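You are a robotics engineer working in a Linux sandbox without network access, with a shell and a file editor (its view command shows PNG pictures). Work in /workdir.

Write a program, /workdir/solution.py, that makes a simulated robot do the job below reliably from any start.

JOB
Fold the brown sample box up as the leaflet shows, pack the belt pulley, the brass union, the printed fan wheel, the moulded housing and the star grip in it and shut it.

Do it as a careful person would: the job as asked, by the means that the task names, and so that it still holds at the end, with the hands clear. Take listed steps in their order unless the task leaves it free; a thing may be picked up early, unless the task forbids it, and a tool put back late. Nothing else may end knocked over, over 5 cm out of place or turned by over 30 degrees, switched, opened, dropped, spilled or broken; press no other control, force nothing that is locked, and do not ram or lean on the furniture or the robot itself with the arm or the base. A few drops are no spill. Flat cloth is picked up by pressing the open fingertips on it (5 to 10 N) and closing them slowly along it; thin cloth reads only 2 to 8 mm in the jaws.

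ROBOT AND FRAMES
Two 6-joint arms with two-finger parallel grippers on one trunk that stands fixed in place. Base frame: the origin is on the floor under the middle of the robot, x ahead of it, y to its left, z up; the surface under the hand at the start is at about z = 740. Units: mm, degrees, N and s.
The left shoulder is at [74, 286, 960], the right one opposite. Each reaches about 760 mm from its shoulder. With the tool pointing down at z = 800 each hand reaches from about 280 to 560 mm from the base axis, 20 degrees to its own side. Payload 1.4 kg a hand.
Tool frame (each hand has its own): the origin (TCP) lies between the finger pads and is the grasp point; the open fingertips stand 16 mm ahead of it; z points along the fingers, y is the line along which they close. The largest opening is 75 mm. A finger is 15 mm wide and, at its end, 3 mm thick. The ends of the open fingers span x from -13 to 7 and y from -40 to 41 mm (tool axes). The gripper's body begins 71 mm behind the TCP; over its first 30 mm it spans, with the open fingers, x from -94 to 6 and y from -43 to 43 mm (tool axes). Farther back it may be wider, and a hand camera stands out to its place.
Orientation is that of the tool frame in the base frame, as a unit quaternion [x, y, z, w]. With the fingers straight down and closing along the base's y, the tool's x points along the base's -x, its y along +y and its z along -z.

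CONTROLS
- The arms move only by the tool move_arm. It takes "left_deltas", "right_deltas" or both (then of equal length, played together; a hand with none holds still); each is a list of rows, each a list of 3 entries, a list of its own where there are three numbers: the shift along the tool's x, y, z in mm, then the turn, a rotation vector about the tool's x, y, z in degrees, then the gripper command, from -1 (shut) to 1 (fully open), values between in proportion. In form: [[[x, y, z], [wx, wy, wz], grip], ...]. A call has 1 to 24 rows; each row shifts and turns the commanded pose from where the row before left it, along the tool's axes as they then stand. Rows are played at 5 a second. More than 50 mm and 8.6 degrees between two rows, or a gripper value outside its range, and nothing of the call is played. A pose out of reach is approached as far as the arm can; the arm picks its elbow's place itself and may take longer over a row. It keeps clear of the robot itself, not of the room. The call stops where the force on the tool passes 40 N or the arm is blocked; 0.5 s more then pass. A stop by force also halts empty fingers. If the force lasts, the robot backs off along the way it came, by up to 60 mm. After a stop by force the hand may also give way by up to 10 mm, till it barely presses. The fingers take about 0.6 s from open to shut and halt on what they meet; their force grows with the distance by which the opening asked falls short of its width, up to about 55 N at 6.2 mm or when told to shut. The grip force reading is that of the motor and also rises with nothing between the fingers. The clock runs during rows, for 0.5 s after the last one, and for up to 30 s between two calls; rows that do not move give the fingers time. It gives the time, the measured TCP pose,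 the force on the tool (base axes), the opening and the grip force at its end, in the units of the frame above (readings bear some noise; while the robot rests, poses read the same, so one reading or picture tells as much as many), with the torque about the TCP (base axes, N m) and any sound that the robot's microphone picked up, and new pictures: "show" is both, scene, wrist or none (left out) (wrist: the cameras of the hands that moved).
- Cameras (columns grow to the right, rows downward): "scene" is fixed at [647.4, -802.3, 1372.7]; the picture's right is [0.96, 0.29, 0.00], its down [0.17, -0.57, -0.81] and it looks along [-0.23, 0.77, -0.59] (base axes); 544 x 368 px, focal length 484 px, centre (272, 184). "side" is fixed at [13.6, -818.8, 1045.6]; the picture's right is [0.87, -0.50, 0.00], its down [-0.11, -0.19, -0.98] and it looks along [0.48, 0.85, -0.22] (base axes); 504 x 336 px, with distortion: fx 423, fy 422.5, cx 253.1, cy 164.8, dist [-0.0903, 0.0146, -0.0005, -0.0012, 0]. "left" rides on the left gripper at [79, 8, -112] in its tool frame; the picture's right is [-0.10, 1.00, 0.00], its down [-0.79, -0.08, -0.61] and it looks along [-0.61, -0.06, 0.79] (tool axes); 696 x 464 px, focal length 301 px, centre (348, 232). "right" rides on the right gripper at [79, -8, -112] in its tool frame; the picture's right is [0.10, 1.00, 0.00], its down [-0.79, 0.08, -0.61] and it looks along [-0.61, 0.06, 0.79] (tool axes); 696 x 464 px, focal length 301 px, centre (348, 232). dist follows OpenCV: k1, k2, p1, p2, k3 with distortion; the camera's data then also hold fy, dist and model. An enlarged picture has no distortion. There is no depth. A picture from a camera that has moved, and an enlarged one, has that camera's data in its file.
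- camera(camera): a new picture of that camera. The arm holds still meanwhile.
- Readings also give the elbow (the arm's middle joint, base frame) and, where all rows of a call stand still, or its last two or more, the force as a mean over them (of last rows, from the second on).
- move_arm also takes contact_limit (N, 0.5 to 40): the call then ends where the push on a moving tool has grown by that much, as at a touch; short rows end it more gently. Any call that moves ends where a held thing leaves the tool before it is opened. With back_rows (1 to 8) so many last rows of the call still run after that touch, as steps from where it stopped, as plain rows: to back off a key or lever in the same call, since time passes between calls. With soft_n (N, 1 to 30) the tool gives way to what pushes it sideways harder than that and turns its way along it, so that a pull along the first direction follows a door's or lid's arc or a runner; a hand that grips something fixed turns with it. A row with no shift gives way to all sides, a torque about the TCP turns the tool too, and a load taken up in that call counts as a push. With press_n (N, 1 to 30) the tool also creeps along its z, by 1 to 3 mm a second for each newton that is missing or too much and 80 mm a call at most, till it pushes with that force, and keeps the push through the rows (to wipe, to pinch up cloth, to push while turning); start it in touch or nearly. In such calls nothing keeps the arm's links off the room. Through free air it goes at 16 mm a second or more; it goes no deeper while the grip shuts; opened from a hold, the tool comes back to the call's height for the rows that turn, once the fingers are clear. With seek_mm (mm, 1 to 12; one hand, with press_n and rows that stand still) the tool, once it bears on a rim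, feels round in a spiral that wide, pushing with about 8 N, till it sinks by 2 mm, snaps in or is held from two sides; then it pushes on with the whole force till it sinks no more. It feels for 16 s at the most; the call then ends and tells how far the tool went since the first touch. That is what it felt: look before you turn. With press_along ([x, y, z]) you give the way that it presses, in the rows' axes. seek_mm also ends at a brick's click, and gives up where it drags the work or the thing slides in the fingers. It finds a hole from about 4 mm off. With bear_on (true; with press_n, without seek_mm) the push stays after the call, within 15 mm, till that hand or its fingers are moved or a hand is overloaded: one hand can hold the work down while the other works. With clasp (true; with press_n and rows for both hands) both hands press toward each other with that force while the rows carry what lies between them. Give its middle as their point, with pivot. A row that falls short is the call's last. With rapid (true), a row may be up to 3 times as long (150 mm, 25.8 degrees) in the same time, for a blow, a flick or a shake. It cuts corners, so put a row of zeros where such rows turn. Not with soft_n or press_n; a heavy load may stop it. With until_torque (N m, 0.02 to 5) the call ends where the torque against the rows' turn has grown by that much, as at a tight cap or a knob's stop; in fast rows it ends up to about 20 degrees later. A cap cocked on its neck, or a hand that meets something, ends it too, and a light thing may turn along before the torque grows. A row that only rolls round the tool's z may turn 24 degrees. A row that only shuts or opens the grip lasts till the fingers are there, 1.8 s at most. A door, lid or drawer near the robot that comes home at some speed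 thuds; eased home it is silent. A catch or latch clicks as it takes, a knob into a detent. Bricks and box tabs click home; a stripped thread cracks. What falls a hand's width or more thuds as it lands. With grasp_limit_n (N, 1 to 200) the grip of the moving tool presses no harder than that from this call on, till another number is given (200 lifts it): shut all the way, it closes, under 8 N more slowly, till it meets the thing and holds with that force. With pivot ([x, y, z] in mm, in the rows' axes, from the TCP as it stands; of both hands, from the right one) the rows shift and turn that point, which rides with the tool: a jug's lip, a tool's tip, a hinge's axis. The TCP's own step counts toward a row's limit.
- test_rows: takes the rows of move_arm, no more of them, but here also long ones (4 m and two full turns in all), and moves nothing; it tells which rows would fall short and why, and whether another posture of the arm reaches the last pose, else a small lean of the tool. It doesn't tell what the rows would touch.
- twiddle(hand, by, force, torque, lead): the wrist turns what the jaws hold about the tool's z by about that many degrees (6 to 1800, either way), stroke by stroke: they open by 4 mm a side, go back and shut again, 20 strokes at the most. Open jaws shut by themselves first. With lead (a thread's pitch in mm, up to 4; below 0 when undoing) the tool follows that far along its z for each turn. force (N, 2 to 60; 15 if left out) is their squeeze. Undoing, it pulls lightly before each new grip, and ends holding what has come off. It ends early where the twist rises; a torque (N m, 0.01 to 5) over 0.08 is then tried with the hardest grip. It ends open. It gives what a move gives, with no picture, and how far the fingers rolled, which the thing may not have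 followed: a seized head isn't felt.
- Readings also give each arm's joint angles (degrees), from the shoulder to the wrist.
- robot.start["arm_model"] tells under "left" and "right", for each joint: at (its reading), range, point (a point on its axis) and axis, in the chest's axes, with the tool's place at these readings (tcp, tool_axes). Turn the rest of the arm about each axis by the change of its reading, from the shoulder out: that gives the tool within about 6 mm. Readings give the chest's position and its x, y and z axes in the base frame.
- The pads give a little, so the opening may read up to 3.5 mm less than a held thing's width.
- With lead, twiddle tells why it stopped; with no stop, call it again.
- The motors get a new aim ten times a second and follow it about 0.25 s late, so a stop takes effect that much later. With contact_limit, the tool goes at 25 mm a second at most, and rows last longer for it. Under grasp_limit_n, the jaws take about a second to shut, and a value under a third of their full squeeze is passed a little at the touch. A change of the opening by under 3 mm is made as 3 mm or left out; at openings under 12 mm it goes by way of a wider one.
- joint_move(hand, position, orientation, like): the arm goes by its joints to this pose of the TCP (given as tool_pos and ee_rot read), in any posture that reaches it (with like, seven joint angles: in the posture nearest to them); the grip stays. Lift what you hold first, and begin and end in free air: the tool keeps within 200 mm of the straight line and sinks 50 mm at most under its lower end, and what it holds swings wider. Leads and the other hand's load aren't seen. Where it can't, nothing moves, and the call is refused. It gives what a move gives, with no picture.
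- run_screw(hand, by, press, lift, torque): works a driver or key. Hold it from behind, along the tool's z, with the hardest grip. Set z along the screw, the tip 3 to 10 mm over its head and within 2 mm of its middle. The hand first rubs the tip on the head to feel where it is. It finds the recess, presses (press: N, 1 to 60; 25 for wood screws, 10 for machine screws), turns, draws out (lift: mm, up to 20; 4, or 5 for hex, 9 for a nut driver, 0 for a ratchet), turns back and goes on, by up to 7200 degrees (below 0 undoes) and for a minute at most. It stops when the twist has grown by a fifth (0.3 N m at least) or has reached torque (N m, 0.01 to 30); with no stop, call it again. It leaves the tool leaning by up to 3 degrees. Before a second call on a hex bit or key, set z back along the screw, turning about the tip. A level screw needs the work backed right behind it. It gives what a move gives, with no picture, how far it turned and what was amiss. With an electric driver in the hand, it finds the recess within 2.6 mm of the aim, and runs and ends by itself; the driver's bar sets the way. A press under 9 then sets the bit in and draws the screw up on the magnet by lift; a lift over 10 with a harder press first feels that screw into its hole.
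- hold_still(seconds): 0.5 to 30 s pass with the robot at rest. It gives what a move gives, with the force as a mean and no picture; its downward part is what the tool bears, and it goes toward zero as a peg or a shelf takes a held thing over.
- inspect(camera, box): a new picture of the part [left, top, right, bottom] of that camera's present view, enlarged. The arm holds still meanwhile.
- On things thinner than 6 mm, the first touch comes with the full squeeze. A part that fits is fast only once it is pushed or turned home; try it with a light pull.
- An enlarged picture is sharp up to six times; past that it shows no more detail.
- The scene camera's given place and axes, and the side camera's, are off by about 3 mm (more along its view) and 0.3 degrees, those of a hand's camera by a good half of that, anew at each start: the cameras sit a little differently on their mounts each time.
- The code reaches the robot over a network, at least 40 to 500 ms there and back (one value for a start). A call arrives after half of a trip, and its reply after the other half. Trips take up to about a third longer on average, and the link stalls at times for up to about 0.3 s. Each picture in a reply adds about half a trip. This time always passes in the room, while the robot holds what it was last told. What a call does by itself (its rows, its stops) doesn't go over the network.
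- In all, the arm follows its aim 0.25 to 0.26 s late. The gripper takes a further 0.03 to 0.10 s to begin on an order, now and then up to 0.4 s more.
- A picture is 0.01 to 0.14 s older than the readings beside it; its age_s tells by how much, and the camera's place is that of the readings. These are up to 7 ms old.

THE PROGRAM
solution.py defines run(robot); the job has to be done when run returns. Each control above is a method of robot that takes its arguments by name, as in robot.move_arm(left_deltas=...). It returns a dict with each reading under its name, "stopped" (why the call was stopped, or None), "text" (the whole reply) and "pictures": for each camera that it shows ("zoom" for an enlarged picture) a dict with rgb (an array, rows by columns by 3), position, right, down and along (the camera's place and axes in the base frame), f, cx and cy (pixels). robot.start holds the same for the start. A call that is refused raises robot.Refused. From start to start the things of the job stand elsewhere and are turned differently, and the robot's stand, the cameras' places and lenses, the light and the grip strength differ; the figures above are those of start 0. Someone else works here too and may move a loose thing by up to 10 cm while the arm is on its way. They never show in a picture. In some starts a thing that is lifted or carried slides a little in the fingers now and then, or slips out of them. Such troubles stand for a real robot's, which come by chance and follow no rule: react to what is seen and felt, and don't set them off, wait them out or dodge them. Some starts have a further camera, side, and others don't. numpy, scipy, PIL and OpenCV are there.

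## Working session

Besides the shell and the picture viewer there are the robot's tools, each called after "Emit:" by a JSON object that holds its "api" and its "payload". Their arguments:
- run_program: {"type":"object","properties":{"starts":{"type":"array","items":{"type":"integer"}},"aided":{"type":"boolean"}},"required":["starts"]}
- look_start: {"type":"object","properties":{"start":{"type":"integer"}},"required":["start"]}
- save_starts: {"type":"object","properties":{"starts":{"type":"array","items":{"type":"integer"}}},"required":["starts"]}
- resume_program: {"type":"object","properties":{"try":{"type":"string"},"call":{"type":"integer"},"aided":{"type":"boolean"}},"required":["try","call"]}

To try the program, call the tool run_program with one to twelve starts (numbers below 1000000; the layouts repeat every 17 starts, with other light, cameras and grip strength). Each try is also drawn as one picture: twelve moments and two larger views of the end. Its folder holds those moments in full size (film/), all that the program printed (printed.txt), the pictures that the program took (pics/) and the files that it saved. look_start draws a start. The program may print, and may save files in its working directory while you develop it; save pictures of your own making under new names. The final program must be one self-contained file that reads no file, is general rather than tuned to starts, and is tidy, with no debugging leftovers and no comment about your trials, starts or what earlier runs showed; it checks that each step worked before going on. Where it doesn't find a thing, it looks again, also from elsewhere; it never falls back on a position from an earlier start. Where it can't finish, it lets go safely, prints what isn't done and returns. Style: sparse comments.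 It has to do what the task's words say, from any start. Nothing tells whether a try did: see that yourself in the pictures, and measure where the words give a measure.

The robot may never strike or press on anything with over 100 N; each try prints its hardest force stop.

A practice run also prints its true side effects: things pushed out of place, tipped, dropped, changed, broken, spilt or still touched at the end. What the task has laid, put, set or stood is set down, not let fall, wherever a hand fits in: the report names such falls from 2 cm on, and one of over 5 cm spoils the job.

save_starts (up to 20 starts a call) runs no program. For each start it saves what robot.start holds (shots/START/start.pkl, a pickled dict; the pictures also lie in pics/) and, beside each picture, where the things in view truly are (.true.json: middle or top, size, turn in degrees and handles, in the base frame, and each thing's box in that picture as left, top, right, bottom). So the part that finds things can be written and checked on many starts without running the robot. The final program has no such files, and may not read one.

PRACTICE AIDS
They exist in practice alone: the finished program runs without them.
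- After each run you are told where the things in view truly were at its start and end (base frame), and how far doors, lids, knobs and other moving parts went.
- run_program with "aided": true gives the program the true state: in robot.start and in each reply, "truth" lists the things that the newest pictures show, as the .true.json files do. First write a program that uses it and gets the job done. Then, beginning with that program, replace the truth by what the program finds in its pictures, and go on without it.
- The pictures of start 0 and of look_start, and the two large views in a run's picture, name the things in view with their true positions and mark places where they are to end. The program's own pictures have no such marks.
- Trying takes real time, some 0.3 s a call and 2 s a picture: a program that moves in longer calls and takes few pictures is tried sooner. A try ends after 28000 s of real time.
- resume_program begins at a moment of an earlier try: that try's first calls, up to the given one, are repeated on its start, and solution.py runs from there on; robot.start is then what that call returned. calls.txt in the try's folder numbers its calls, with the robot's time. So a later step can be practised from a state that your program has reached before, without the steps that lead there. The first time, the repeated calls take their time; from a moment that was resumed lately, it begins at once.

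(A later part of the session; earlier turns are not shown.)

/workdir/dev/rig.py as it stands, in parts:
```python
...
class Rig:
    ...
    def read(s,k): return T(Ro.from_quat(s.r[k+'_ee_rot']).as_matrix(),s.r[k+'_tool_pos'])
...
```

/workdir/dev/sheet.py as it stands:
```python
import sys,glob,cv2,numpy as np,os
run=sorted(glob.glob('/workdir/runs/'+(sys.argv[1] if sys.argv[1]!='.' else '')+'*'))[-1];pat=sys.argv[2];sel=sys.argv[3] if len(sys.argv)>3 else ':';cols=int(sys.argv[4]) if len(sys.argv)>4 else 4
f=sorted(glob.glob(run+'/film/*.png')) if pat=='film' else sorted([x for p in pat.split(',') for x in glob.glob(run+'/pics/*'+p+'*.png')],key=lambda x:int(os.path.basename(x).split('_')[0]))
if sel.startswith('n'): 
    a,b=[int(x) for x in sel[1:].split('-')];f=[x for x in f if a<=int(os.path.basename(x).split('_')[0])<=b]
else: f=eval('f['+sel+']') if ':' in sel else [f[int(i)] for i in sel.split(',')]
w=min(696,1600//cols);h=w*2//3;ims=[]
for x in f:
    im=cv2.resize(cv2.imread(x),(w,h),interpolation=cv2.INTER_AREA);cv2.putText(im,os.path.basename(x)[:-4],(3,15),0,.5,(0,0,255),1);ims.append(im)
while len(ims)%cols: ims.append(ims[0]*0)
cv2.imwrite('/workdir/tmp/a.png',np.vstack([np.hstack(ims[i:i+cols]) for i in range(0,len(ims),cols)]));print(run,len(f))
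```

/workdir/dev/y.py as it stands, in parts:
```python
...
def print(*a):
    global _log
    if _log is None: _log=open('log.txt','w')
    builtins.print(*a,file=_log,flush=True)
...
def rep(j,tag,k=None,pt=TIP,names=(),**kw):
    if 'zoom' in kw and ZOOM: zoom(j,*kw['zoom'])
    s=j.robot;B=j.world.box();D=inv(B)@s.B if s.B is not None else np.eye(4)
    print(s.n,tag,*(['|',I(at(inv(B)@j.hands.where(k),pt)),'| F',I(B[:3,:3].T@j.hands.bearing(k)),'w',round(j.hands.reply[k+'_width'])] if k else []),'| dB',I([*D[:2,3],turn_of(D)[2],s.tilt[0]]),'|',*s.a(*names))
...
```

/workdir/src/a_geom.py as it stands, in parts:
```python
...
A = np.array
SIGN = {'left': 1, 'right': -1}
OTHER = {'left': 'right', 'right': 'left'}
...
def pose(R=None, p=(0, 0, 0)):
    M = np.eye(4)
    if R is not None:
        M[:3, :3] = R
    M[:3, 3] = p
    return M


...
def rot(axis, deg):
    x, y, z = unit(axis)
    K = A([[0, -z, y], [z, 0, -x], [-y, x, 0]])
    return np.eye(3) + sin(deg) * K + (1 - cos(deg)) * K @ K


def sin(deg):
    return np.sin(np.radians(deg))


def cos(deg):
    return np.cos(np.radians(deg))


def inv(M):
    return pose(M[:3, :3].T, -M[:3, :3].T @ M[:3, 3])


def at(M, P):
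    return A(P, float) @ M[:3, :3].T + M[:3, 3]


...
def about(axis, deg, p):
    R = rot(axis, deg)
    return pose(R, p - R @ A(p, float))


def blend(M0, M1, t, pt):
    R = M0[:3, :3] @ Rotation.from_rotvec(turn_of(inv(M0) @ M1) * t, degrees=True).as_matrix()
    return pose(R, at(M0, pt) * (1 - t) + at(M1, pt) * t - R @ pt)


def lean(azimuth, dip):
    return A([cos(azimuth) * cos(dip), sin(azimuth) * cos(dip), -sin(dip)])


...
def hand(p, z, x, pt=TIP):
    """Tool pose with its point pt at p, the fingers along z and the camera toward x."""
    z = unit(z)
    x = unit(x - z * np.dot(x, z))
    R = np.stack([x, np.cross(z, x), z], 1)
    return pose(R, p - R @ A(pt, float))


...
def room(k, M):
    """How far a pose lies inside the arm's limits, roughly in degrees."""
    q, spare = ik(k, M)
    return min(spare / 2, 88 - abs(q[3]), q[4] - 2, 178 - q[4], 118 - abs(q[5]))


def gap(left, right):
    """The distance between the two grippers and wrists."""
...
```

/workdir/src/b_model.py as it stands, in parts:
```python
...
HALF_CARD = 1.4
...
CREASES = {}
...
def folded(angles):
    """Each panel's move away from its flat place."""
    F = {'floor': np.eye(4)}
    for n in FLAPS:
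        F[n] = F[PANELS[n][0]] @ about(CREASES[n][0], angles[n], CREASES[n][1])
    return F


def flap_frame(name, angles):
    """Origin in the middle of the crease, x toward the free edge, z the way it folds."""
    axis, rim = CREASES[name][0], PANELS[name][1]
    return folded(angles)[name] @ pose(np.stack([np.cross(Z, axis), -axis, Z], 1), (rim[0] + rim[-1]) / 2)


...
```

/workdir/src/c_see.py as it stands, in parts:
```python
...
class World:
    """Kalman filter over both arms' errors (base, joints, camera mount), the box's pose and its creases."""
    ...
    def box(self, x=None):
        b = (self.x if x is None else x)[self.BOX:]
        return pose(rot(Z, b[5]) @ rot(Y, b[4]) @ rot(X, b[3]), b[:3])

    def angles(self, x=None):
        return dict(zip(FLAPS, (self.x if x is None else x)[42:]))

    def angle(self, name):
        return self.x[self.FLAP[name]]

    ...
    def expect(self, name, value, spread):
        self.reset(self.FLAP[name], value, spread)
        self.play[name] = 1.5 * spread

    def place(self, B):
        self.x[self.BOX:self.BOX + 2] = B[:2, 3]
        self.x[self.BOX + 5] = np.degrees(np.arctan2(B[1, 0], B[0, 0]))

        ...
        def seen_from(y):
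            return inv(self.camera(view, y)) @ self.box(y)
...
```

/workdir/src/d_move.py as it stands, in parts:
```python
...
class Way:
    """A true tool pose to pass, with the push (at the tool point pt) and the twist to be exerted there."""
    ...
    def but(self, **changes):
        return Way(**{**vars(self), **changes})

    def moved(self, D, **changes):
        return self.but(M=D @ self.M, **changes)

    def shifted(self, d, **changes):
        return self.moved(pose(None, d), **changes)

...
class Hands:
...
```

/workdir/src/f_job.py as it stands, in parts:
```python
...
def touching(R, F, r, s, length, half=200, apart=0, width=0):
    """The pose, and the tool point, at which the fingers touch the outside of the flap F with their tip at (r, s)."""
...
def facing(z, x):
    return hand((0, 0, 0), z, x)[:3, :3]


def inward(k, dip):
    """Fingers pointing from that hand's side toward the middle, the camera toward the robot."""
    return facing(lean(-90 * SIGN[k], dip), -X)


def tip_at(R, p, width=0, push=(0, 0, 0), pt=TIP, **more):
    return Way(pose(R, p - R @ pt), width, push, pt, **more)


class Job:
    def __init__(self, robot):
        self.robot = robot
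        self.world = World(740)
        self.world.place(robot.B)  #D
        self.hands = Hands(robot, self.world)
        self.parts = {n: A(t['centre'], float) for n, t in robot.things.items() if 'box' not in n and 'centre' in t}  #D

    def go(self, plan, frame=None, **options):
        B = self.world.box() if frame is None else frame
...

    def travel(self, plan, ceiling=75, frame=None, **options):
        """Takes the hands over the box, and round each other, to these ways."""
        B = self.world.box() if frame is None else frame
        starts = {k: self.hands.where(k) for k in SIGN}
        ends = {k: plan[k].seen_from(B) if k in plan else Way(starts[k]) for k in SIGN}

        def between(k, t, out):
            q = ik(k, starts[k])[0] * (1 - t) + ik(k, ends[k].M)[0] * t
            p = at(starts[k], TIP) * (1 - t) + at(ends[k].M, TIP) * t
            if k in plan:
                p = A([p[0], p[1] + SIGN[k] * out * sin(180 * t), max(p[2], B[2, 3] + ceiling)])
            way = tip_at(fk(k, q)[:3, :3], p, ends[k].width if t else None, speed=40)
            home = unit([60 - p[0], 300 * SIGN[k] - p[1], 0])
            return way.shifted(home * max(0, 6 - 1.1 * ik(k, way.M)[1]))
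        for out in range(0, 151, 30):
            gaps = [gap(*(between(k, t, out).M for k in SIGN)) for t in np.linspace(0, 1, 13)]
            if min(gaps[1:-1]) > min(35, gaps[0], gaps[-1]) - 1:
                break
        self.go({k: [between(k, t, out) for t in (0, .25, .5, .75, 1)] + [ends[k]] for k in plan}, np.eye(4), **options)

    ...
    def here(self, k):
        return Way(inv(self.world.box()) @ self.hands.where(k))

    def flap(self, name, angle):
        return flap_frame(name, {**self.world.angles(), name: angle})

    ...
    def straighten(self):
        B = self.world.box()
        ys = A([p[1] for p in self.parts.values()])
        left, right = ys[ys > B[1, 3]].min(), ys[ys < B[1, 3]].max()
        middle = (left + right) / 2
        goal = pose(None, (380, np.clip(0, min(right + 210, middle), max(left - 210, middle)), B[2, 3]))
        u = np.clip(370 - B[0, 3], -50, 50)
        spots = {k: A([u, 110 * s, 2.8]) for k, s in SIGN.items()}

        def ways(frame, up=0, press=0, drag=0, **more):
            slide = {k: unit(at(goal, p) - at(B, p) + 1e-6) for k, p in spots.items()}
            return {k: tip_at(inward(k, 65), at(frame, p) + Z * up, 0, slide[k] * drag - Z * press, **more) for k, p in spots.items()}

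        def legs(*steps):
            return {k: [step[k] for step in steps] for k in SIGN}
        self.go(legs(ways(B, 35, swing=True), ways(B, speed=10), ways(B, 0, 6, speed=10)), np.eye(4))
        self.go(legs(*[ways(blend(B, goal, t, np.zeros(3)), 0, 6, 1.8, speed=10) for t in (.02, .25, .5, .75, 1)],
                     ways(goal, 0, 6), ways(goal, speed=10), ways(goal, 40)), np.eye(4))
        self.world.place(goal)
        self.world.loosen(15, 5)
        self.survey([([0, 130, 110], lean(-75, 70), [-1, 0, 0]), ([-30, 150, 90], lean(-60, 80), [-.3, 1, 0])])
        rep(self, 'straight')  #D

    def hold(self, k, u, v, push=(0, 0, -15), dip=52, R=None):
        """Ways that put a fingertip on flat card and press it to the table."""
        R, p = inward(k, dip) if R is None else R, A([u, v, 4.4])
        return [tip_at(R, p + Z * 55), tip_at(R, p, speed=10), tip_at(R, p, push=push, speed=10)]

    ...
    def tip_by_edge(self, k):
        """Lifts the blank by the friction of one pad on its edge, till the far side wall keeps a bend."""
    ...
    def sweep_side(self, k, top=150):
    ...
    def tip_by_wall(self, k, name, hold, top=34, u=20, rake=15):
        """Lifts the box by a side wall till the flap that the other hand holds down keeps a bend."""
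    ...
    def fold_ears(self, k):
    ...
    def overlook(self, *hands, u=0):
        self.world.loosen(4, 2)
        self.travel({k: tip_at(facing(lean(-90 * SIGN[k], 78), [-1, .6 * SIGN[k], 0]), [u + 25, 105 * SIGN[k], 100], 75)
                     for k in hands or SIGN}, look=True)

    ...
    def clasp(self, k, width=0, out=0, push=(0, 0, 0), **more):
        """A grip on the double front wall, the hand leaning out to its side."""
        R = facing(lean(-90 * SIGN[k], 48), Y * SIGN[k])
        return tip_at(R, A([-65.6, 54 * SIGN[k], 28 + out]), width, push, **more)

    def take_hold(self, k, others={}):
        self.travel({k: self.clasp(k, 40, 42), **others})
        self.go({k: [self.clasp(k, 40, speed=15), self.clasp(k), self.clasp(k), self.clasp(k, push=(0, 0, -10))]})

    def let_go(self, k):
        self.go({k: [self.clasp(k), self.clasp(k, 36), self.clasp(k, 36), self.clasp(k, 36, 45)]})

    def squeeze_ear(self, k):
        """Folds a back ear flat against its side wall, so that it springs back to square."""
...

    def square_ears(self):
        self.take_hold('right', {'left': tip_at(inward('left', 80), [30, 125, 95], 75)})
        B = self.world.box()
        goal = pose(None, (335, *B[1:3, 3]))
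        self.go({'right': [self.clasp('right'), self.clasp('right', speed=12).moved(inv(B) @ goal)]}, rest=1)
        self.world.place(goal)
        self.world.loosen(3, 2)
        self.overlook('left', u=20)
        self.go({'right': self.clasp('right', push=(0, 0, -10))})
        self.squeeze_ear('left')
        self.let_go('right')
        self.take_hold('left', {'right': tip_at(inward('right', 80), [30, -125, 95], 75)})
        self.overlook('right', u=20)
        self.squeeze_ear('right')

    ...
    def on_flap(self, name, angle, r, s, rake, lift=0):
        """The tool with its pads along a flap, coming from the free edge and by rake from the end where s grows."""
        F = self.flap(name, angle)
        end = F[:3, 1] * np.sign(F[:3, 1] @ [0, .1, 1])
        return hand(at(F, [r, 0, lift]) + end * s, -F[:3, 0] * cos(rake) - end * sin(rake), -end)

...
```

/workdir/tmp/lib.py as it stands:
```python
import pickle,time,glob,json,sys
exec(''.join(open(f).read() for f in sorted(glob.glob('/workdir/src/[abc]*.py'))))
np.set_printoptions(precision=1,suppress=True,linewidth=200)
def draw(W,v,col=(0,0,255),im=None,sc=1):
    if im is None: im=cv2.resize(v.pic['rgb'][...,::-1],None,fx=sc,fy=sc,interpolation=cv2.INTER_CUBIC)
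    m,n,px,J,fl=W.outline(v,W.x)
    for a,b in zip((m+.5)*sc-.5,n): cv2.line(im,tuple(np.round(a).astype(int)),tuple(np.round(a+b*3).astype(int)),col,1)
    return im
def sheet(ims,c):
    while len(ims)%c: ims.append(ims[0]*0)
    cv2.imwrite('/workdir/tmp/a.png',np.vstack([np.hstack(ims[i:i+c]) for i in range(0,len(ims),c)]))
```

```bash
cd /workdir
cat > tmp/q2.py <<'E'
import numpy as np,glob
exec(''.join(open(f).read() for f in sorted(glob.glob('src/[a-y]*.py'))))
j=Job.__new__(Job);j.world=World(740)
j.world.expect('back',40,1);j.world.expect('lid',2,1)
B=pose(None,(342,0,740));k='left'
for s,rake in ((40,30),(40,45),(50,45),(52,55),(55,65)):
  for first in (15,30,45):
    out=[]
    for a,r in ((first,60),(first,18),(70,18),(105,18),(55,60)):
        M=B@j.on_flap('tuck',a,r,s,rake);O=B@j.clasp(OTHER[k]).M
        out.append('%4.0f/%3.0f'%(room(k,M),gap(M,O)))
    print(s,rake,first,*out)
print('wings together')
for Y0 in (0,85):
  B=pose(None,(342,Y0,740))
  for s,rake in ((10,3),(0,-8)):
    out=[]
    for a in (30,60,75,85,95):
        M=[B@j.on_flap(k+' wing',a,18,s,rake) for k in SIGN]
        out.append('%4.0f %4.0f/%3.0f'%(room('left',M[0]),room('right',M[1]),gap(*M)))
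    print(Y0,s,rake,*out)
  for dip,fw in ((60,15),(70,15),(70,25),(80,25)):
    out=[]
    for u,v,z in ((150,105,85),(180,100,25),(180,86,28),(180,58,9)):
        M=[B@hand([u,v*s,z],rot(Y,-fw)@lean(-90*s,dip),-X) for s in (1,-1)]
        out.append('%4.0f %4.0f/%3.0f'%(room('left',M[0]),room('right',M[1]),gap(*M)))
    print(Y0,'sweep',dip,fw,*out, M[0][:3,2].round(2))
E
python3 tmp/q2.py
```

```text
40 30 15  -55/274  -41/256   11/151   17/ 90   10/198
40 30 30  -27/247  -16/235   11/151   17/ 90   10/198
40 30 45    4/220   11/212   11/151   17/ 90   10/198
40 45 15  -38/275  -24/256   13/180   19/119   11/218
40 45 30  -12/255   -4/244   13/180   19/119   11/218
40 45 45   12/232   12/224   13/180   19/119   11/218
50 45 15  -38/281  -24/262   14/188   19/127   13/225
50 45 30  -12/262   -5/249   14/188   19/127   13/225
50 45 45   13/239   13/230   14/188   19/127   13/225
52 55 15  -26/275  -14/258   14/212   20/153   13/230
52 55 30   -5/265    7/252   14/212   20/153   13/230
52 55 45   13/247   13/235   14/212   20/153   13/230
55 65 15  -14/269   -8/253   13/224   20/181   11/236
55 65 30    7/261   11/254   13/224   20/181   11/236
55 65 45   11/250   11/241   13/224   20/181   11/236
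wings together
0 10 3   32   32/257   70   70/186   87   87/131   75   75/ 79   63   63/ -0
0 0 -8   34   34/274   56   56/190   66   66/133   68   68/ 84   56   56/  1
0 sweep 60 15   54   54/211   43   43/201   42   42/173   39   39/117 [ 0.22 -0.5  -0.84]
0 sweep 70 15   49   49/178   40   40/168   38   38/140   34   34/ 84 [ 0.24 -0.34 -0.91]
0 sweep 70 25   70   70/178   60   60/168   58   58/140   55   55/ 84 [ 0.4  -0.34 -0.85]
0 sweep 80 25   63   63/146   55   55/136   52   52/108   47   47/ 52 [ 0.42 -0.17 -0.89]
85 10 3   25   40/257   61   78/186   81   70/131   82   58/ 81   69   43/  2
85 0 -8   23   36/274   58   59/190   63   72/133   68   61/ 86   64   51/  3
85 sweep 60 15   53   43/211   45   33/201   46   30/173   46   26/117 [ 0.22 -0.5  -0.84]
85 sweep 70 15   52   35/178   46   26/168   45   23/140   45   17/ 84 [ 0.24 -0.34 -0.91]
85 sweep 70 25   69   55/178   67   45/168   67   42/140   66   36/ 84 [ 0.4  -0.34 -0.85]
85 sweep 80 25   66   44/146   66   36/136   64   32/108   62   26/ 52 [ 0.42 -0.17 -0.89]
```

```bash
cd /workdir && python3 - <<'E'
s=open('src/f_job.py').read()
i=s.index("    def square_ears(self):")
s=s[:i]+'''    def sides(self):
        """The hand that is nearer to the box, and the other one."""
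        return ('left', 'right') if self.middle > 5 else ('right', 'left')

    def square_ears(self):
        k, o = self.sides()

        def beside(k):
            return {k: tip_at(inward(k, 80), [30, 125 * SIGN[k], 95], 75)}
        self.take_hold(k, beside(o))
        B = self.world.box()
        goal = pose(None, (340, *B[1:3, 3]))
        self.go({k: [self.clasp(k), self.clasp(k, speed=12).moved(inv(B) @ goal)]}, rest=1)
        self.world.place(goal)
        self.overlook(o, u=20)
        self.go({k: self.clasp(k, push=(0, 0, -10))})
        self.squeeze_ear(o)
        self.let_go(k)
        self.take_hold(o, beside(k))
        self.overlook(k, u=20)
        self.squeeze_ear(k)

    def raise_back(self):
        k, o = self.sides()
        s = SIGN[k]
        self.overlook(k, u=60)
        R = facing(lean(-55 * s, 38), lean(-145 * s, 0))

        def behind(back, lid=0, force=0, gap=0, tilt=0, r=22, **more):
            F = about(Y, -tilt, [-70, 0, 0]) @ flap_frame(f'{k} wing', {**self.world.angles(), 'back': back, 'lid': lid, f'{k} wing': 0})
            M, pt = touching(R, F, r, 0, 38.4, apart=gap)
            return Way(M, 0, F[:3, 2] * force, pt, **more)
        under = behind(0, gap=15, tilt=20)
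        self.travel({k: under.shifted([-10, 45 * s, 30])})
        self.go({o: self.clasp(o, speed=6).moved(about(Y, -20, [-70, 0, 0]))})
        self.go({k: [under.shifted([-10, 45 * s, 5], speed=12), under.but(speed=12)]})
        rep(self, 'under', k, names=['back', 'lid'], zoom=([120, 0, 40], 300))  #D
        self.go({o: [self.clasp(o, speed=6), self.clasp(o, push=(1, 0, -10))], k: behind(38, force=1.3, speed=8)})
        self.go({k: [behind(a, 7, 1.4, speed=12) for a in (55, 70, 82, 90)] + [behind(90, 24, 2.4, speed=8)]}, rest=1)
        rep(self, 'back up', k, names=['back', 'lid', 'right back ear', 'left back ear'], zoom=([80, 0, 80], 300))  #D
        self.go({k: [behind(75, 8, speed=15), behind(42, 2, speed=15), behind(42, 2, gap=10), behind(42, 2, gap=10).shifted([0, 45 * s, 20])]})
        self.world.expect('back', 42, 4)
        self.world.expect('lid', 2, 2)
        rep(self, 'rest', k, names=['back', 'lid', 'right wing'], zoom=([120, 0, 90], 220))  #D

    def fold_tuck(self):
        k, o = self.sides()
        self.overlook(k, u=90)

        def grip(angle, width=0, r=18, lift=0, **more):
            F = self.flap('tuck', angle)
            return Way(hand(at(F, [r, 0, lift]) + Y * 50 * SIGN[k], -F[:3, 0] * cos(52) - Y * sin(52) * SIGN[k], -Y * SIGN[k]), width, **more)
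        self.travel({k: grip(40, 60, 55, -17)}, ceiling=150)
        self.go({k: [grip(40, 60, 18, -17, speed=12), grip(40, 30, 18, -9), grip(40)]}, rest=2)
        rep(self, 'pinched', k, names=['tuck', 'back', 'lid'], zoom=([120, 0, 90], 260))  #D
        self.go({k: [grip(a, speed=20) for a in (60, 80, 105)]}, rest=1)
        rep(self, 'turned', k, names=['tuck', 'back', 'lid'], zoom=([120, 0, 90], 260))  #D
        self.go({k: [grip(80, speed=20), grip(55, speed=20), grip(55, 30), grip(55, 30), grip(55, 30, 55)]})
        self.world.expect('tuck', 55, 4)
        self.world.expect('back', self.world.angle('back'), 3)
        self.let_go(o)

    def fold_wings(self):
        """Bends both wings up, rocks the lid on to the table and lays them flat, so that they spring back to square."""
        self.overlook(u=90)
        raised = folded(self.world.angles())['lid']

        def spoke(k, angle):
            return A([0, SIGN[k] * cos(angle), sin(angle)])

        def tool(k, angle):
            return facing(X * sin(10) - spoke(k, angle) * cos(10), -X)

        def grip(k, angle, width=0, r=18, lift=0, press=0, **more):
            p = A([188, 86 * SIGN[k], HALF_CARD]) + r * spoke(k, angle) + lift * spoke(k, angle + 90)
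            return tip_at(tool(k, angle), p, width, -Z * press, **more)

        def push(k, angle, force, dip=65, width=45, **more):
            normal = spoke(k, angle + 90)
            p = A([188, 86 * SIGN[k], HALF_CARD]) + 27 * spoke(k, angle) - HALF_CARD * normal
            return tip_at(tool(k, dip), p, width, normal * force, A([0, width / 2 * SIGN[k], 16]), **more)

        def both(down, way, *args, **more):
            D = blend(raised, np.eye(4), down, CREASES['back'][1])
            return {k: way(k, *args, **more).seen_from(D) for k in SIGN}
        names = ['left wing', 'right wing', 'back', 'lid', 'tuck']  #D
        self.travel(both(0, grip, 40, 60, 58, -17), ceiling=110)
        self.go(legs(both(0, grip, 40, 60, 18, -17, speed=12), both(0, grip, 40, 30, 18, -9), both(0, grip, 40)), rest=2)
        rep(self, 'pinched', 'left', names=names, zoom=([120, 0, 60], 260))  #D
        self.go(legs(*[both(t, grip, 40 + 40 * t, speed=15) for t in (.25, .5, .75, 1)]), rest=1)
        rep(self, 'rocked', 'left', names=names, zoom=([120, 0, 60], 260))  #D
        self.go(legs(both(1, push, 72, 1, 72, 20, speed=4), both(1, push, 80, 3, speed=5), *[both(1, push, a, 4.5, speed=5) for a in (100, 120)]))
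        rep(self, 'a120', 'left', names=names, zoom=([120, 0, 60], 260))  #D
        self.go(legs(*[both(1, push, a, 4.5, speed=5) for a in (140, 160)], both(1, push, 174, 10, speed=5)), rest=2)
        rep(self, 'flat', 'left', names=names, zoom=([120, 0, 60], 260))  #D
        self.go(legs(*[both(1, push, a, f, speed=8) for a, f in ((160, 3), (130, 1.5), (105, .5), (90, 0))], both(1, grip, 80, 24, 22, 6), both(1, grip, 80, 0, 22)), rest=2)
        self.go(legs(*[both(t, grip, 80, 0, 22, speed=15) for t in (.66, .33, 0)]), rest=1)
        rep(self, 'rocked back', 'left', names=names, zoom=([120, 0, 60], 260))  #D
        self.go(legs(both(0, grip, 80, 24, 22, 4), both(0, grip, 80, 24, 22, 4), both(0, grip, 80, 24, 60, 6)))
        for k in SIGN:
            self.world.expect(f'{k} wing', 88, 4)
        self.overlook(u=70)
        rep(self, 'rest', names=names, zoom=([120, 0, 60], 260))  #D

    def steps(self):
        return [('calibrate', self.calibrate), ('straighten', self.straighten),
                ('tip left', lambda: self.tip_by_edge('right')), ('left side', lambda: self.sweep_side('left')),
                ('tip right', lambda: self.tip_by_wall('left', 'right side', self.hold('right', 20, -116))),
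                ('right side', lambda: self.sweep_side('right')),
                ('left ears', lambda: self.fold_ears('left')), ('right ears', lambda: self.fold_ears('right')),
                ('tip front', self.tip_front), ('front', self.roll_front), ('tabs', self.seat_tabs),
                ('back ears', self.square_ears), ('back', self.raise_back), ('tuck', self.fold_tuck), ('wings', self.fold_wings)]
'''
s=s.replace("""
        def legs(*steps):
            return {k: [step[k] for step in steps] for k in SIGN}
""","")
s=s.replace("class Job:\n",'''def legs(*steps):
    return {k: [step[k] for step in steps] for k in steps[0]}


class Job:
''')
s=s.replace("        u = np.clip(370 - B[0, 3], -50, 50)\n","        self.middle = goal[1, 3]\n        u = np.clip(370 - B[0, 3], -50, 50)\n")
s=s.replace("        self.hands = Hands(robot, self.world)\n","        self.hands = Hands(robot, self.world)\n        self.middle = 0\n")
open('src/f_job.py','w').write(s)
E
python3 -c "
exec(open('tmp/lib.py').read())
print(hand((0,0,0),-Z,-X)[:3,1])"
dev/b && SKIP="calibrate,straighten,right side,left ears,right ears,tip front" python3 dev/fake.py 13 5 14 1; dev/b "from=036_start13:right wing:tuck" FEED=False
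```

```text
[ 0.  1. -0.]
layout 13 sim time 408
   wings CLASH 151 box left 2
layout 5 sim time 410
   wings CLASH 151 box left 2
layout 14 sim time 416
   wings CLASH 152 box left 2
layout 1 sim time 408
   wings CLASH 151 box left 2
resume 036_start13 call 135
```

Emit:
{"api": "resume_program", "payload": {"try": "036_start13", "call": 135, "aided": true}}

```text
start 13: the program ran to its end; ended at 426 s after 25 calls; force stops 0; side effects: none; picture: runs/038_start13/film.png
truly, at the start (base frame, mm): brown sample box middle [404.0, -59.0, 741.0], turned -89.0 degrees; belt pulley middle [320.0, 217.0, 748.0], turned -58.0 degrees; brown sample box inside top [406.0, -59.0, 743.0], turned -89.0 degrees; brass union middle [452.0, 261.0, 749.0], turned -21.0 degrees; printed fan wheel middle [285.0, -249.0, 749.0], turned -98.0 degrees; moulded housing middle [430.0, -262.0, 748.0], turned 105.0 degrees; star grip middle [356.0, -331.0, 749.0], turned -88.0 degrees; brown sample box right front ear middle [313.0, -175.0, 741.0], turned to -0.0 degrees (shut 90.0, open 0.0); brown sample box right side middle [407.0, -173.0, 741.0], turned to 0.0 degrees (shut 90.0, open 0.0); brown sample box left front ear middle [307.0, 53.0, 741.0], turned to -0.0 degrees (shut 90.0, open 0.0); brown sample box front wall middle [312.0, -61.0, 741.0], turned to -0.0 degrees (shut 90.0, open 0.0); brown sample box wall top middle [286.0, -62.0, 741.0], turned to -0.0 degrees (shut 90.0, open 0.0); brown sample box inner wall middle [261.0, -62.0, 741.0], turned to 0.0 degrees (shut 90.0, open 0.0); brown sample box right back ear middle [498.0, -170.0, 741.0], turned to 0.0 degrees (shut 90.0, open 0.0); brown sample box left side middle [401.0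, 55.0, 741.0], turned to 0.0 degrees (shut 90.0, open 0.0); brown sample box back wall middle [496.0, -56.0, 741.0], turned to -0.0 degrees (shut 90.0, open 0.0)
truly, at the end (base frame, mm): brown sample box middle [330.0, -1.0, 741.0], turned -92.0 degrees; belt pulley middle [320.0, 217.0, 748.0], turned -58.0 degrees; brown sample box inside top [331.0, -2.0, 743.0], turned -92.0 degrees; brass union middle [452.0, 261.0, 749.0], turned -21.0 degrees; printed fan wheel middle [285.0, -249.0, 749.0], turned -98.0 degrees; moulded housing middle [430.0, -262.0, 748.0], turned 105.0 degrees; star grip middle [356.0, -331.0, 749.0], turned -88.0 degrees; brown sample box right lid wing middle [476.0, -105.0, 821.0], turned to 44.6 degrees (shut 90.0, open 0.0); brown sample box left lid wing middle [482.0, 93.0, 820.0], turned to 44.4 degrees (shut 90.0, open 0.0); brown sample box right back ear middle [393.0, -70.0, 764.0], turned to 89.9 degrees (shut 90.0, open 0.0); brown sample box left back ear middle [397.0, 62.0, 764.0], turned to 90.6 degrees (shut 90.0, open 0.0); brown sample box lid middle [484.0, -6.0, 810.0], turned to 1.0 degrees (shut 90.0, open 0.0); brown sample box lid flap middle [533.0, -8.0, 868.0], turned to 52.8 degrees (shut 90.0, open 0.0); brown sample box left side middle [332.0, 90.0, 764.0], turned to 90.8 degrees (shut 90.0, open 0.0); brown sample box right side middle [327.0, -93.0, 764.0], turned to 90.0 degrees (shut 90.0, open 0.0); brown sample box back wall middle [416.0, -4.0, 755.0], turned to 38.0 degrees (shut 90.0, open 0.0)
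truly, parts that move: brown sample box right front ear turns from 90 (shut) to 0 (open) degrees: -0 at the start, -0 to 89.6 on the way, 89.6 at the end; brown sample box right side turns from 90 (shut) to 0 (open) degrees: 0 at the start, 0 to 90.1 on the way, 90 at the end; brown sample box left front ear turns from 90 (shut) to 0 (open) degrees: -0 at the start, -0 to -0 on the way, -0 at the end; brown sample box front wall turns from 90 (shut) to 0 (open) degrees: -0 at the start, -0 to 89.5 on the way, 89.4 at the end; brown sample box wall top turns from 90 (shut) to 0 (open) degrees: -0 at the start, -0 to 84.8 on the way, 84.1 at the end; brown sample box inner wall turns from 90 (shut) to 0 (open) degrees: 0 at the start, 0 to 95.8 on the way, 95 at the end; brown sample box right back ear turns from 90 (shut) to 0 (open) degrees: 0 at the start, 0 to 91 on the way, 89.9 at the end; brown sample box left side turns from 90 (shut) to 0 (open) degrees: 0 at the start, 0 to 91 on the way, 90.8 at the end
```

```bash
cd /workdir && dev/lg; python3 dev/sheet.py . zoom -8: 4
```

```text
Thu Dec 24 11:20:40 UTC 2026
== runs/038_start13
# tuck 135 362
  look 136 right [121   0] [-3.5 -7.3  0.1]
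139 pinched | 196 -52 144 | F -9 1 0 w 2 | dB 6 -4 -1 0 | 38.4 (40.8) 4.4
141 turned | 177 -52 131 | F 0 1 -4 w 2 | dB 6 -4 -1 0 | 103.8 (40.8) 4.5
# wings 143 384
  look 145 left [108   9] [-0.9 -3.6  0.5]
  look 145 right [114   9] [-0.3  1.5  0.2]
148 pinched | 152 106 89 | F -1 -3 -1 w 2 | dB 7 -5 0 0 | 39.9 41.1 36.2 5.4 53.2
CLASH 148 box left 2
CLASH 148 box right 2
150 rocked | 192 93 26 | F 3 -3 -2 w 2 | dB 22 -5 0 36 | 79.2 79.2 36.0 -0.2 53.1
CLASH 150 box left 1
CLASH 150 box right 1
152 a120 | 189 71 29 | F 3 -7 -3 w 46 | dB 20 -6 0 36 | 78.8 70.2 35.9 0.0 53.0
CLASH 152 box left 2
CLASH 152 box right 2
154 flat | 186 68 11 | F 3 -6 -12 w 45 | dB 16 -7 0 36 | 66.6 66.8 35.8 -0.0 52.9
CLASH 154 box left 2
CLASH 154 box right 2
CLASH 155 box left 5
CLASH 155 box right 5
157 rocked back | 139 89 93 | F -2 -0 -4 w 2 | dB 4 -4 0 1 | 78.7 80.1 47.7 2.3 52.8
  look 159 left [89 33] [17.2 -0.4  0.1]
  look 159 right [82 47] [ 0.  0. -0.]
160 rest | dB 6 -4 -1 0 | 44.4 44.6 38.0 1.0 52.8
/workdir/runs/038_start13 8
```

View /workdir/tmp/a.png

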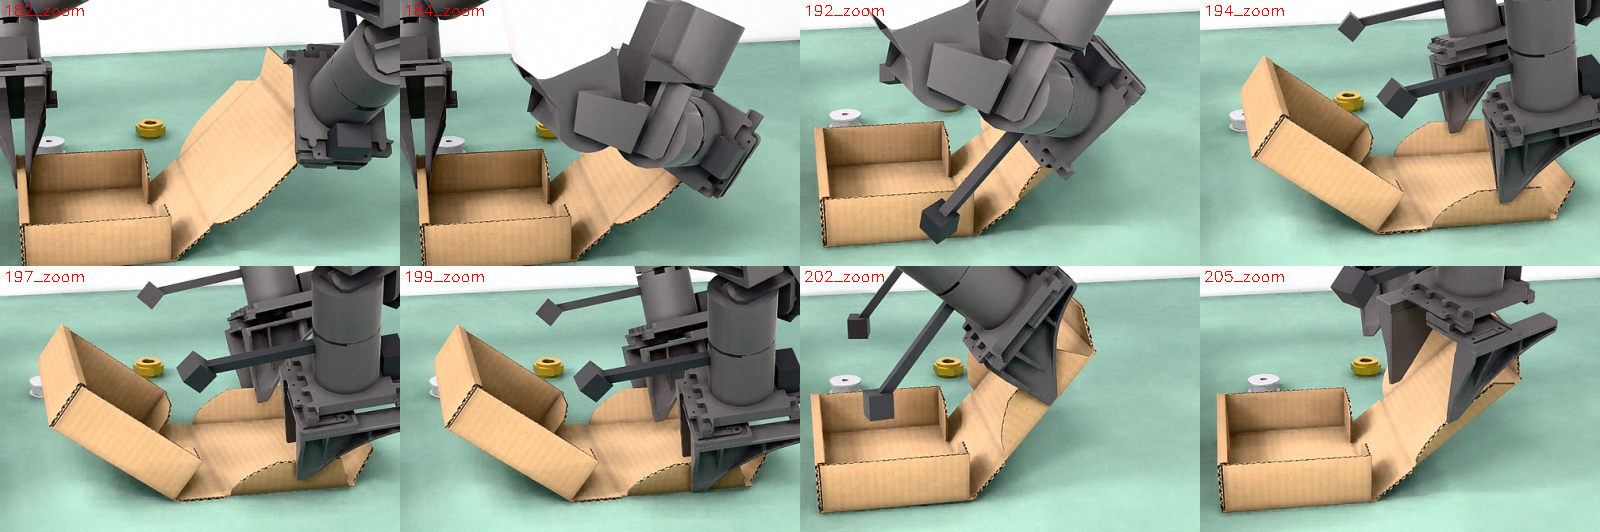

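```bash
cd /workdir && python3 - <<'E'
s=open('src/f_job.py').read()
s=s.replace('''    def travel(self, plan''','''    def track(self, *steps):
        """Goes step by step, making up for what the soft arms have given way."""
        lead = dict.fromkeys(steps[0], np.zeros(3))
        for step in steps:
            self.go({k: way.shifted(lead[k]) for k, way in step.items()}, rest=1)
            for k, way in step.items():
                lag = at(way.M, way.pt) - at(self.here(k).M, way.pt)
                lead[k] = np.clip(lead[k] + .8 * lag, -20, 20)
            print('  track', *[I(v) for v in lead.values()], *self.robot.a('left wing', 'right wing'))  #D

    def travel(self, plan''')
s=s.replace("dip=65, width=45, **more):","dip=72, width=22, **more):").replace("+ 27 * spoke(k, angle) - HALF","+ 29 * spoke(k, angle) - HALF")
a=s.index("        self.go(legs(both(1, push, 72, 1, 72");b=s.index("        rep(self, 'flat'")
s=s[:a]+'''        self.go(both(1, push, 66, 2, 68, 14, speed=4))
        self.track(*[both(1, push, a, 5.8, speed=5) for a in (80, 95, 110, 125, 140, 155)])
        self.go(both(1, push, 174, 12, speed=5), rest=2)
'''+s[b:]
s=s.replace("both(1, grip, 80, 24, 22, 6), both","both(1, grip, 80, 22, 22, 4), both")
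open('src/f_job.py','w').write(s)
E
dev/b && SKIP="calibrate,straighten,right side,left ears,right ears,tip front" python3 dev/fake.py 13 ; dev/b "from=038_start13:wings" FEED=False
```

```text
layout 13 sim time 414
   wings CLASH 151 box left 2
resume 038_start13 call 143
```

Emit:
{"api": "resume_program", "payload": {"try": "038_start13", "call": 143, "aided": true}}

```text
start 13: the program ran to its end; ended at 432 s after 22 calls; force stops 0; side effects: none; picture: runs/039_start13/film.png
truly, at the start (base frame, mm): brown sample box middle [404.0, -59.0, 741.0], turned -89.0 degrees; belt pulley middle [320.0, 217.0, 748.0], turned -58.0 degrees; brown sample box inside top [406.0, -59.0, 743.0], turned -89.0 degrees; brass union middle [452.0, 261.0, 749.0], turned -21.0 degrees; printed fan wheel middle [285.0, -249.0, 749.0], turned -98.0 degrees; moulded housing middle [430.0, -262.0, 748.0], turned 105.0 degrees; star grip middle [356.0, -331.0, 749.0], turned -88.0 degrees; brown sample box right front ear middle [313.0, -175.0, 741.0], turned to -0.0 degrees (shut 90.0, open 0.0); brown sample box right side middle [407.0, -173.0, 741.0], turned to 0.0 degrees (shut 90.0, open 0.0); brown sample box left front ear middle [307.0, 53.0, 741.0], turned to -0.0 degrees (shut 90.0, open 0.0); brown sample box front wall middle [312.0, -61.0, 741.0], turned to -0.0 degrees (shut 90.0, open 0.0); brown sample box wall top middle [286.0, -62.0, 741.0], turned to -0.0 degrees (shut 90.0, open 0.0); brown sample box inner wall middle [261.0, -62.0, 741.0], turned to 0.0 degrees (shut 90.0, open 0.0); brown sample box right back ear middle [498.0, -170.0, 741.0], turned to 0.0 degrees (shut 90.0, open 0.0); brown sample box left side middle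 [401.0, 55.0, 741.0], turned to 0.0 degrees (shut 90.0, open 0.0); brown sample box back wall middle [496.0, -56.0, 741.0], turned to -0.0 degrees (shut 90.0, open 0.0)
truly, at the end (base frame, mm): brown sample box middle [333.0, -40.0, 741.0], turned -96.0 degrees; belt pulley middle [320.0, 217.0, 748.0], turned -58.0 degrees; brown sample box inside top [335.0, -41.0, 743.0], turned -96.0 degrees; brass union middle [452.0, 261.0, 749.0], turned -21.0 degrees; printed fan wheel middle [285.0, -249.0, 749.0], turned -98.0 degrees; moulded housing middle [430.0, -262.0, 748.0], turned 105.0 degrees; star grip middle [356.0, -331.0, 749.0], turned -88.0 degrees; brown sample box right lid wing middle [478.0, -149.0, 814.0], turned to 68.9 degrees (shut 90.0, open 0.0); brown sample box lid middle [494.0, -58.0, 800.0], turned to -0.0 degrees (shut 90.0, open 0.0); brown sample box left lid wing middle [502.0, 44.0, 808.0], turned to 30.4 degrees (shut 90.0, open 0.0); brown sample box right back ear middle [391.0, -113.0, 764.0], turned to 90.0 degrees (shut 90.0, open 0.0); brown sample box back wall middle [421.0, -50.0, 754.0], turned to 32.2 degrees (shut 90.0, open 0.0); brown sample box lid flap middle [549.0, -63.0, 852.0], turned to 52.9 degrees (shut 90.0, open 0.0); brown sample box left back ear middle [405.0, 18.0, 764.0], turned to 90.6 degrees (shut 90.0, open 0.0); brown sample box left side middle [343.0, 50.0, 764.0], turned to 90.8 degrees (shut 90.0, open 0.0); brown sample box right side middle [323.0, -131.0, 764.0], turned to 90.0 degrees (shut 90.0, open 0.0)
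truly, parts that move: brown sample box right front ear turns from 90 (shut) to 0 (open) degrees: -0 at the start, -0 to -0 on the way, -0 at the end; brown sample box right side turns from 90 (shut) to 0 (open) degrees: 0 at the start, 0 to 90.1 on the way, 90 at the end; brown sample box left front ear turns from 90 (shut) to 0 (open) degrees: -0 at the start, -0 to -0 on the way, -0 at the end; brown sample box front wall turns from 90 (shut) to 0 (open) degrees: -0 at the start, -0 to 89.5 on the way, 89.4 at the end; brown sample box wall top turns from 90 (shut) to 0 (open) degrees: -0 at the start, -0 to 84.8 on the way, 84.1 at the end; brown sample box inner wall turns from 90 (shut) to 0 (open) degrees: 0 at the start, 0 to 95.8 on the way, 95 at the end; brown sample box right back ear turns from 90 (shut) to 0 (open) degrees: 0 at the start, 0 to 91 on the way, 90 at the end; brown sample box left side turns from 90 (shut) to 0 (open) degrees: 0 at the start, 0 to 91 on the way, 90.8 at the end
```

```bash
cd /workdir && dev/lg | grep -v "CLASH.*box"; python3 dev/sheet.py . zoom -8: 4
```

```text
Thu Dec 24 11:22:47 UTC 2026
== runs/039_start13
# wings 143 384
  look 145 right [114  10] [-0.5  1.5  0.3]
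148 pinched | 151 104 89 | F -1 -2 1 w 2 | dB 5 -3 0 0 | 40.3 40.7 36.6 5.1 53.1
150 rocked | 190 93 24 | F 1 -2 -1 w 2 | dB 20 -5 0 36 | 79.5 79.3 35.8 -0.3 53.1
  track -3 0 -4 -6 -1 -5 73.6 87.0
  track 0 5 2 -3 -8 -3 69.9 140.7
  track 4 20 -1 0 -20 -4 41.8 69.0
  track 9 20 2 5 -20 2 39.6 69.0
  track 13 18 10 10 -17 11 39.6 69.0
  track 14 11 15 11 -8 17 33.5 69.0
159 flat | 185 55 6 | F -2 -3 -12 w 22 | dB 6 -45 -6 33 | 18.8 69.0 32.8 0.0 52.9
162 rocked back | 141 89 95 | F -2 1 -0 w 0 | dB -6 -43 -5 0 | 30.4 68.9 32.2 -0.0 52.9
  look 164 left [45 83] [-0.  0.  0.]
  look 164 right [49 49] [-0. -0.  0.]
165 rest | dB -6 -43 -5 0 | 30.4 68.9 32.2 -0.0 52.9
/workdir/runs/039_start13 5
```

```bash
cd /workdir && python3 - <<'E'
s=open('src/f_job.py').read()
a=s.index("        self.go(both(1, push, 66, 2, 68");b=s.index("        rep(self, 'flat'")
s=s[:a]+'''        for k, hold in (('left', grip('right', 80, speed=8)), ('right', push('left', 174, 0))):
            s = SIGN[k]
            self.go({OTHER[k]: hold.but(push=(0, 2.5 * s, -16)), k: push(k, 66, 2, 68, 14, speed=4)})
            self.track(*[{k: push(k, a, 5.8, speed=5)} for a in (80, 100, 120, 140)])
            self.go({k: [push(k, 158, 5.8, speed=5), push(k, 174, 12, speed=5)], OTHER[k]: hold.but(push=(0, s, -12))}, rest=2)
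            rep(self, 'flat', k, names=names, zoom=([120, 0, 60], 260))  #D
'''+s[s.index("\n",b)+1:]
s=s.replace("r=18, lift=0, press=0, **more):\n            p = A([188","r=18, lift=0, **more):\n            p = A([188").replace("width, -Z * press, **more)\n\n        def push","width, **more)\n\n        def push")
open('src/f_job.py','w').write(s)
E
dev/b && SKIP="calibrate,straighten,right side,left ears,right ears,tip front" python3 dev/fake.py 13 ; dev/b "from=038_start13:wings" FEED=False
```

```text
layout 13 sim time 429
   wings CLASH 151 box left 2
resume 038_start13 call 143
```

Emit:
{"api": "resume_program", "payload": {"try": "038_start13", "call": 143, "aided": true}}

```text
start 13: the program ran to its end; ended at 445 s after 27 calls; force stops 0; side effects: none; picture: runs/040_start13/film.png
truly, at the start (base frame, mm): brown sample box middle [404.0, -59.0, 741.0], turned -89.0 degrees; belt pulley middle [320.0, 217.0, 748.0], turned -58.0 degrees; brown sample box inside top [406.0, -59.0, 743.0], turned -89.0 degrees; brass union middle [452.0, 261.0, 749.0], turned -21.0 degrees; printed fan wheel middle [285.0, -249.0, 749.0], turned -98.0 degrees; moulded housing middle [430.0, -262.0, 748.0], turned 105.0 degrees; star grip middle [356.0, -331.0, 749.0], turned -88.0 degrees; brown sample box right front ear middle [313.0, -175.0, 741.0], turned to -0.0 degrees (shut 90.0, open 0.0); brown sample box right side middle [407.0, -173.0, 741.0], turned to 0.0 degrees (shut 90.0, open 0.0); brown sample box left front ear middle [307.0, 53.0, 741.0], turned to -0.0 degrees (shut 90.0, open 0.0); brown sample box front wall middle [312.0, -61.0, 741.0], turned to -0.0 degrees (shut 90.0, open 0.0); brown sample box wall top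 middle [286.0, -62.0, 741.0], turned to -0.0 degrees (shut 90.0, open 0.0); brown sample box inner wall middle [261.0, -62.0, 741.0], turned to 0.0 degrees (shut 90.0, open 0.0); brown sample box right back ear middle [498.0, -170.0, 741.0], turned to 0.0 degrees (shut 90.0, open 0.0); brown sample box left side middle [401.0, 55.0, 741.0], turned to 0.0 degrees (shut 90.0, open 0.0); brown sample box back wall middle [496.0, -56.0, 741.0], turned to -0.0 degrees (shut 90.0, open 0.0)
truly, at the end (base frame, mm): brown sample box middle [345.0, 1.0, 741.0], turned -92.0 degrees; belt pulley middle [320.0, 217.0, 748.0], turned -58.0 degrees; brown sample box inside top [347.0, 1.0, 743.0], turned -92.0 degrees; brass union middle [452.0, 261.0, 749.0], turned -21.0 degrees; printed fan wheel middle [285.0, -249.0, 749.0], turned -98.0 degrees; moulded housing middle [430.0, -262.0, 748.0], turned 105.0 degrees; star grip middle [356.0, -331.0, 749.0], turned -88.0 degrees; brown sample box right lid wing middle [489.0, -95.0, 823.0], turned to 80.6 degrees (shut 90.0, open 0.0); brown sample box left lid wing middle [496.0, 84.0, 823.0], turned to 83.8 degrees (shut 90.0, open 0.0); brown sample box left back ear middle [413.0, 64.0, 764.0], turned to 90.7 degrees (shut 90.0, open 0.0); brown sample box right back ear middle [408.0, -68.0, 764.0], turned to 90.1 degrees (shut 90.0, open 0.0); brown sample box lid middle [501.0, -5.0, 808.0], turned to 1.5 degrees (shut 90.0, open 0.0); brown sample box left side middle [349.0, 92.0, 764.0], turned to 90.8 degrees (shut 90.0, open 0.0); brown sample box right side middle [341.0, -91.0, 764.0], turned to 89.9 degrees (shut 90.0, open 0.0); brown sample box back wall middle [432.0, -3.0, 755.0], turned to 36.4 degrees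 (shut 90.0, open 0.0); brown sample box lid flap middle [551.0, -7.0, 865.0], turned to 53.0 degrees (shut 90.0, open 0.0)
truly, parts that move: brown sample box right front ear turns from 90 (shut) to 0 (open) degrees: -0 at the start, -0 to -0 on the way, -0 at the end; brown sample box right side turns from 90 (shut) to 0 (open) degrees: 0 at the start, 0 to 90.1 on the way, 89.9 at the end; brown sample box left front ear turns from 90 (shut) to 0 (open) degrees: -0 at the start, -0 to -0 on the way, -0 at the end; brown sample box front wall turns from 90 (shut) to 0 (open) degrees: -0 at the start, -0 to 89.4 on the way, 89.4 at the end; brown sample box wall top turns from 90 (shut) to 0 (open) degrees: -0 at the start, -0 to 84.1 on the way, 84.1 at the end; brown sample box inner wall turns from 90 (shut) to 0 (open) degrees: 0 at the start, 0 to 95 on the way, 95 at the end; brown sample box right back ear turns from 90 (shut) to 0 (open) degrees: 0 at the start, 0 to 90.9 on the way, 90.1 at the end; brown sample box left side turns from 90 (shut) to 0 (open) degrees: 0 at the start, 0 to 90.9 on the way, 90.8 at the end
```

```bash
cd /workdir && dev/lg | grep -v "CLASH.*box"; python3 dev/sheet.py . zoom -8: 4
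```

```text
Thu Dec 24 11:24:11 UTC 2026
== runs/040_start13
# wings 143 384
148 pinched | 151 104 89 | F -1 -3 0 w 2 | dB 7 -4 0 0 | 39.9 40.9 36.8 5.2 53.2
150 rocked | 189 94 24 | F 6 -4 -2 w 2 | dB 21 -6 0 37 | 79.3 79.0 36.4 -0.1 53.1
  track -1 1 -5 84.0 83.6
  track -2 -1 0 105.1 79.8
  track -3 -5 5 123.6 79.6
  track -4 -10 7 144.2 79.6
157 flat | 190 55 11 | F 1 -3 -13 w 22 | dB 22 -3 0 36 | 172.0 79.4 36.3 0.1 53.0
  track 3 -6 2 172.0 93.7
  track 6 -5 5 172.0 98.2
  track 9 -2 6 172.0 112.6
  track 11 1 7 172.0 139.0
164 flat | 186 -51 12 | F -3 1 -16 w 22 | dB 22 -3 0 36 | 172.0 172.0 36.2 0.1 53.0
167 rocked back | 142 92 95 | F -2 -0 2 w 2 | dB 5 -2 -1 1 | 80.7 80.6 36.2 6.5 53.0
  look 169 right [116  10] [3.1 5.2 0. ]
170 rest | dB 6 -3 -0 0 | 83.8 80.6 36.4 1.5 53.0
/workdir/runs/040_start13 6
```

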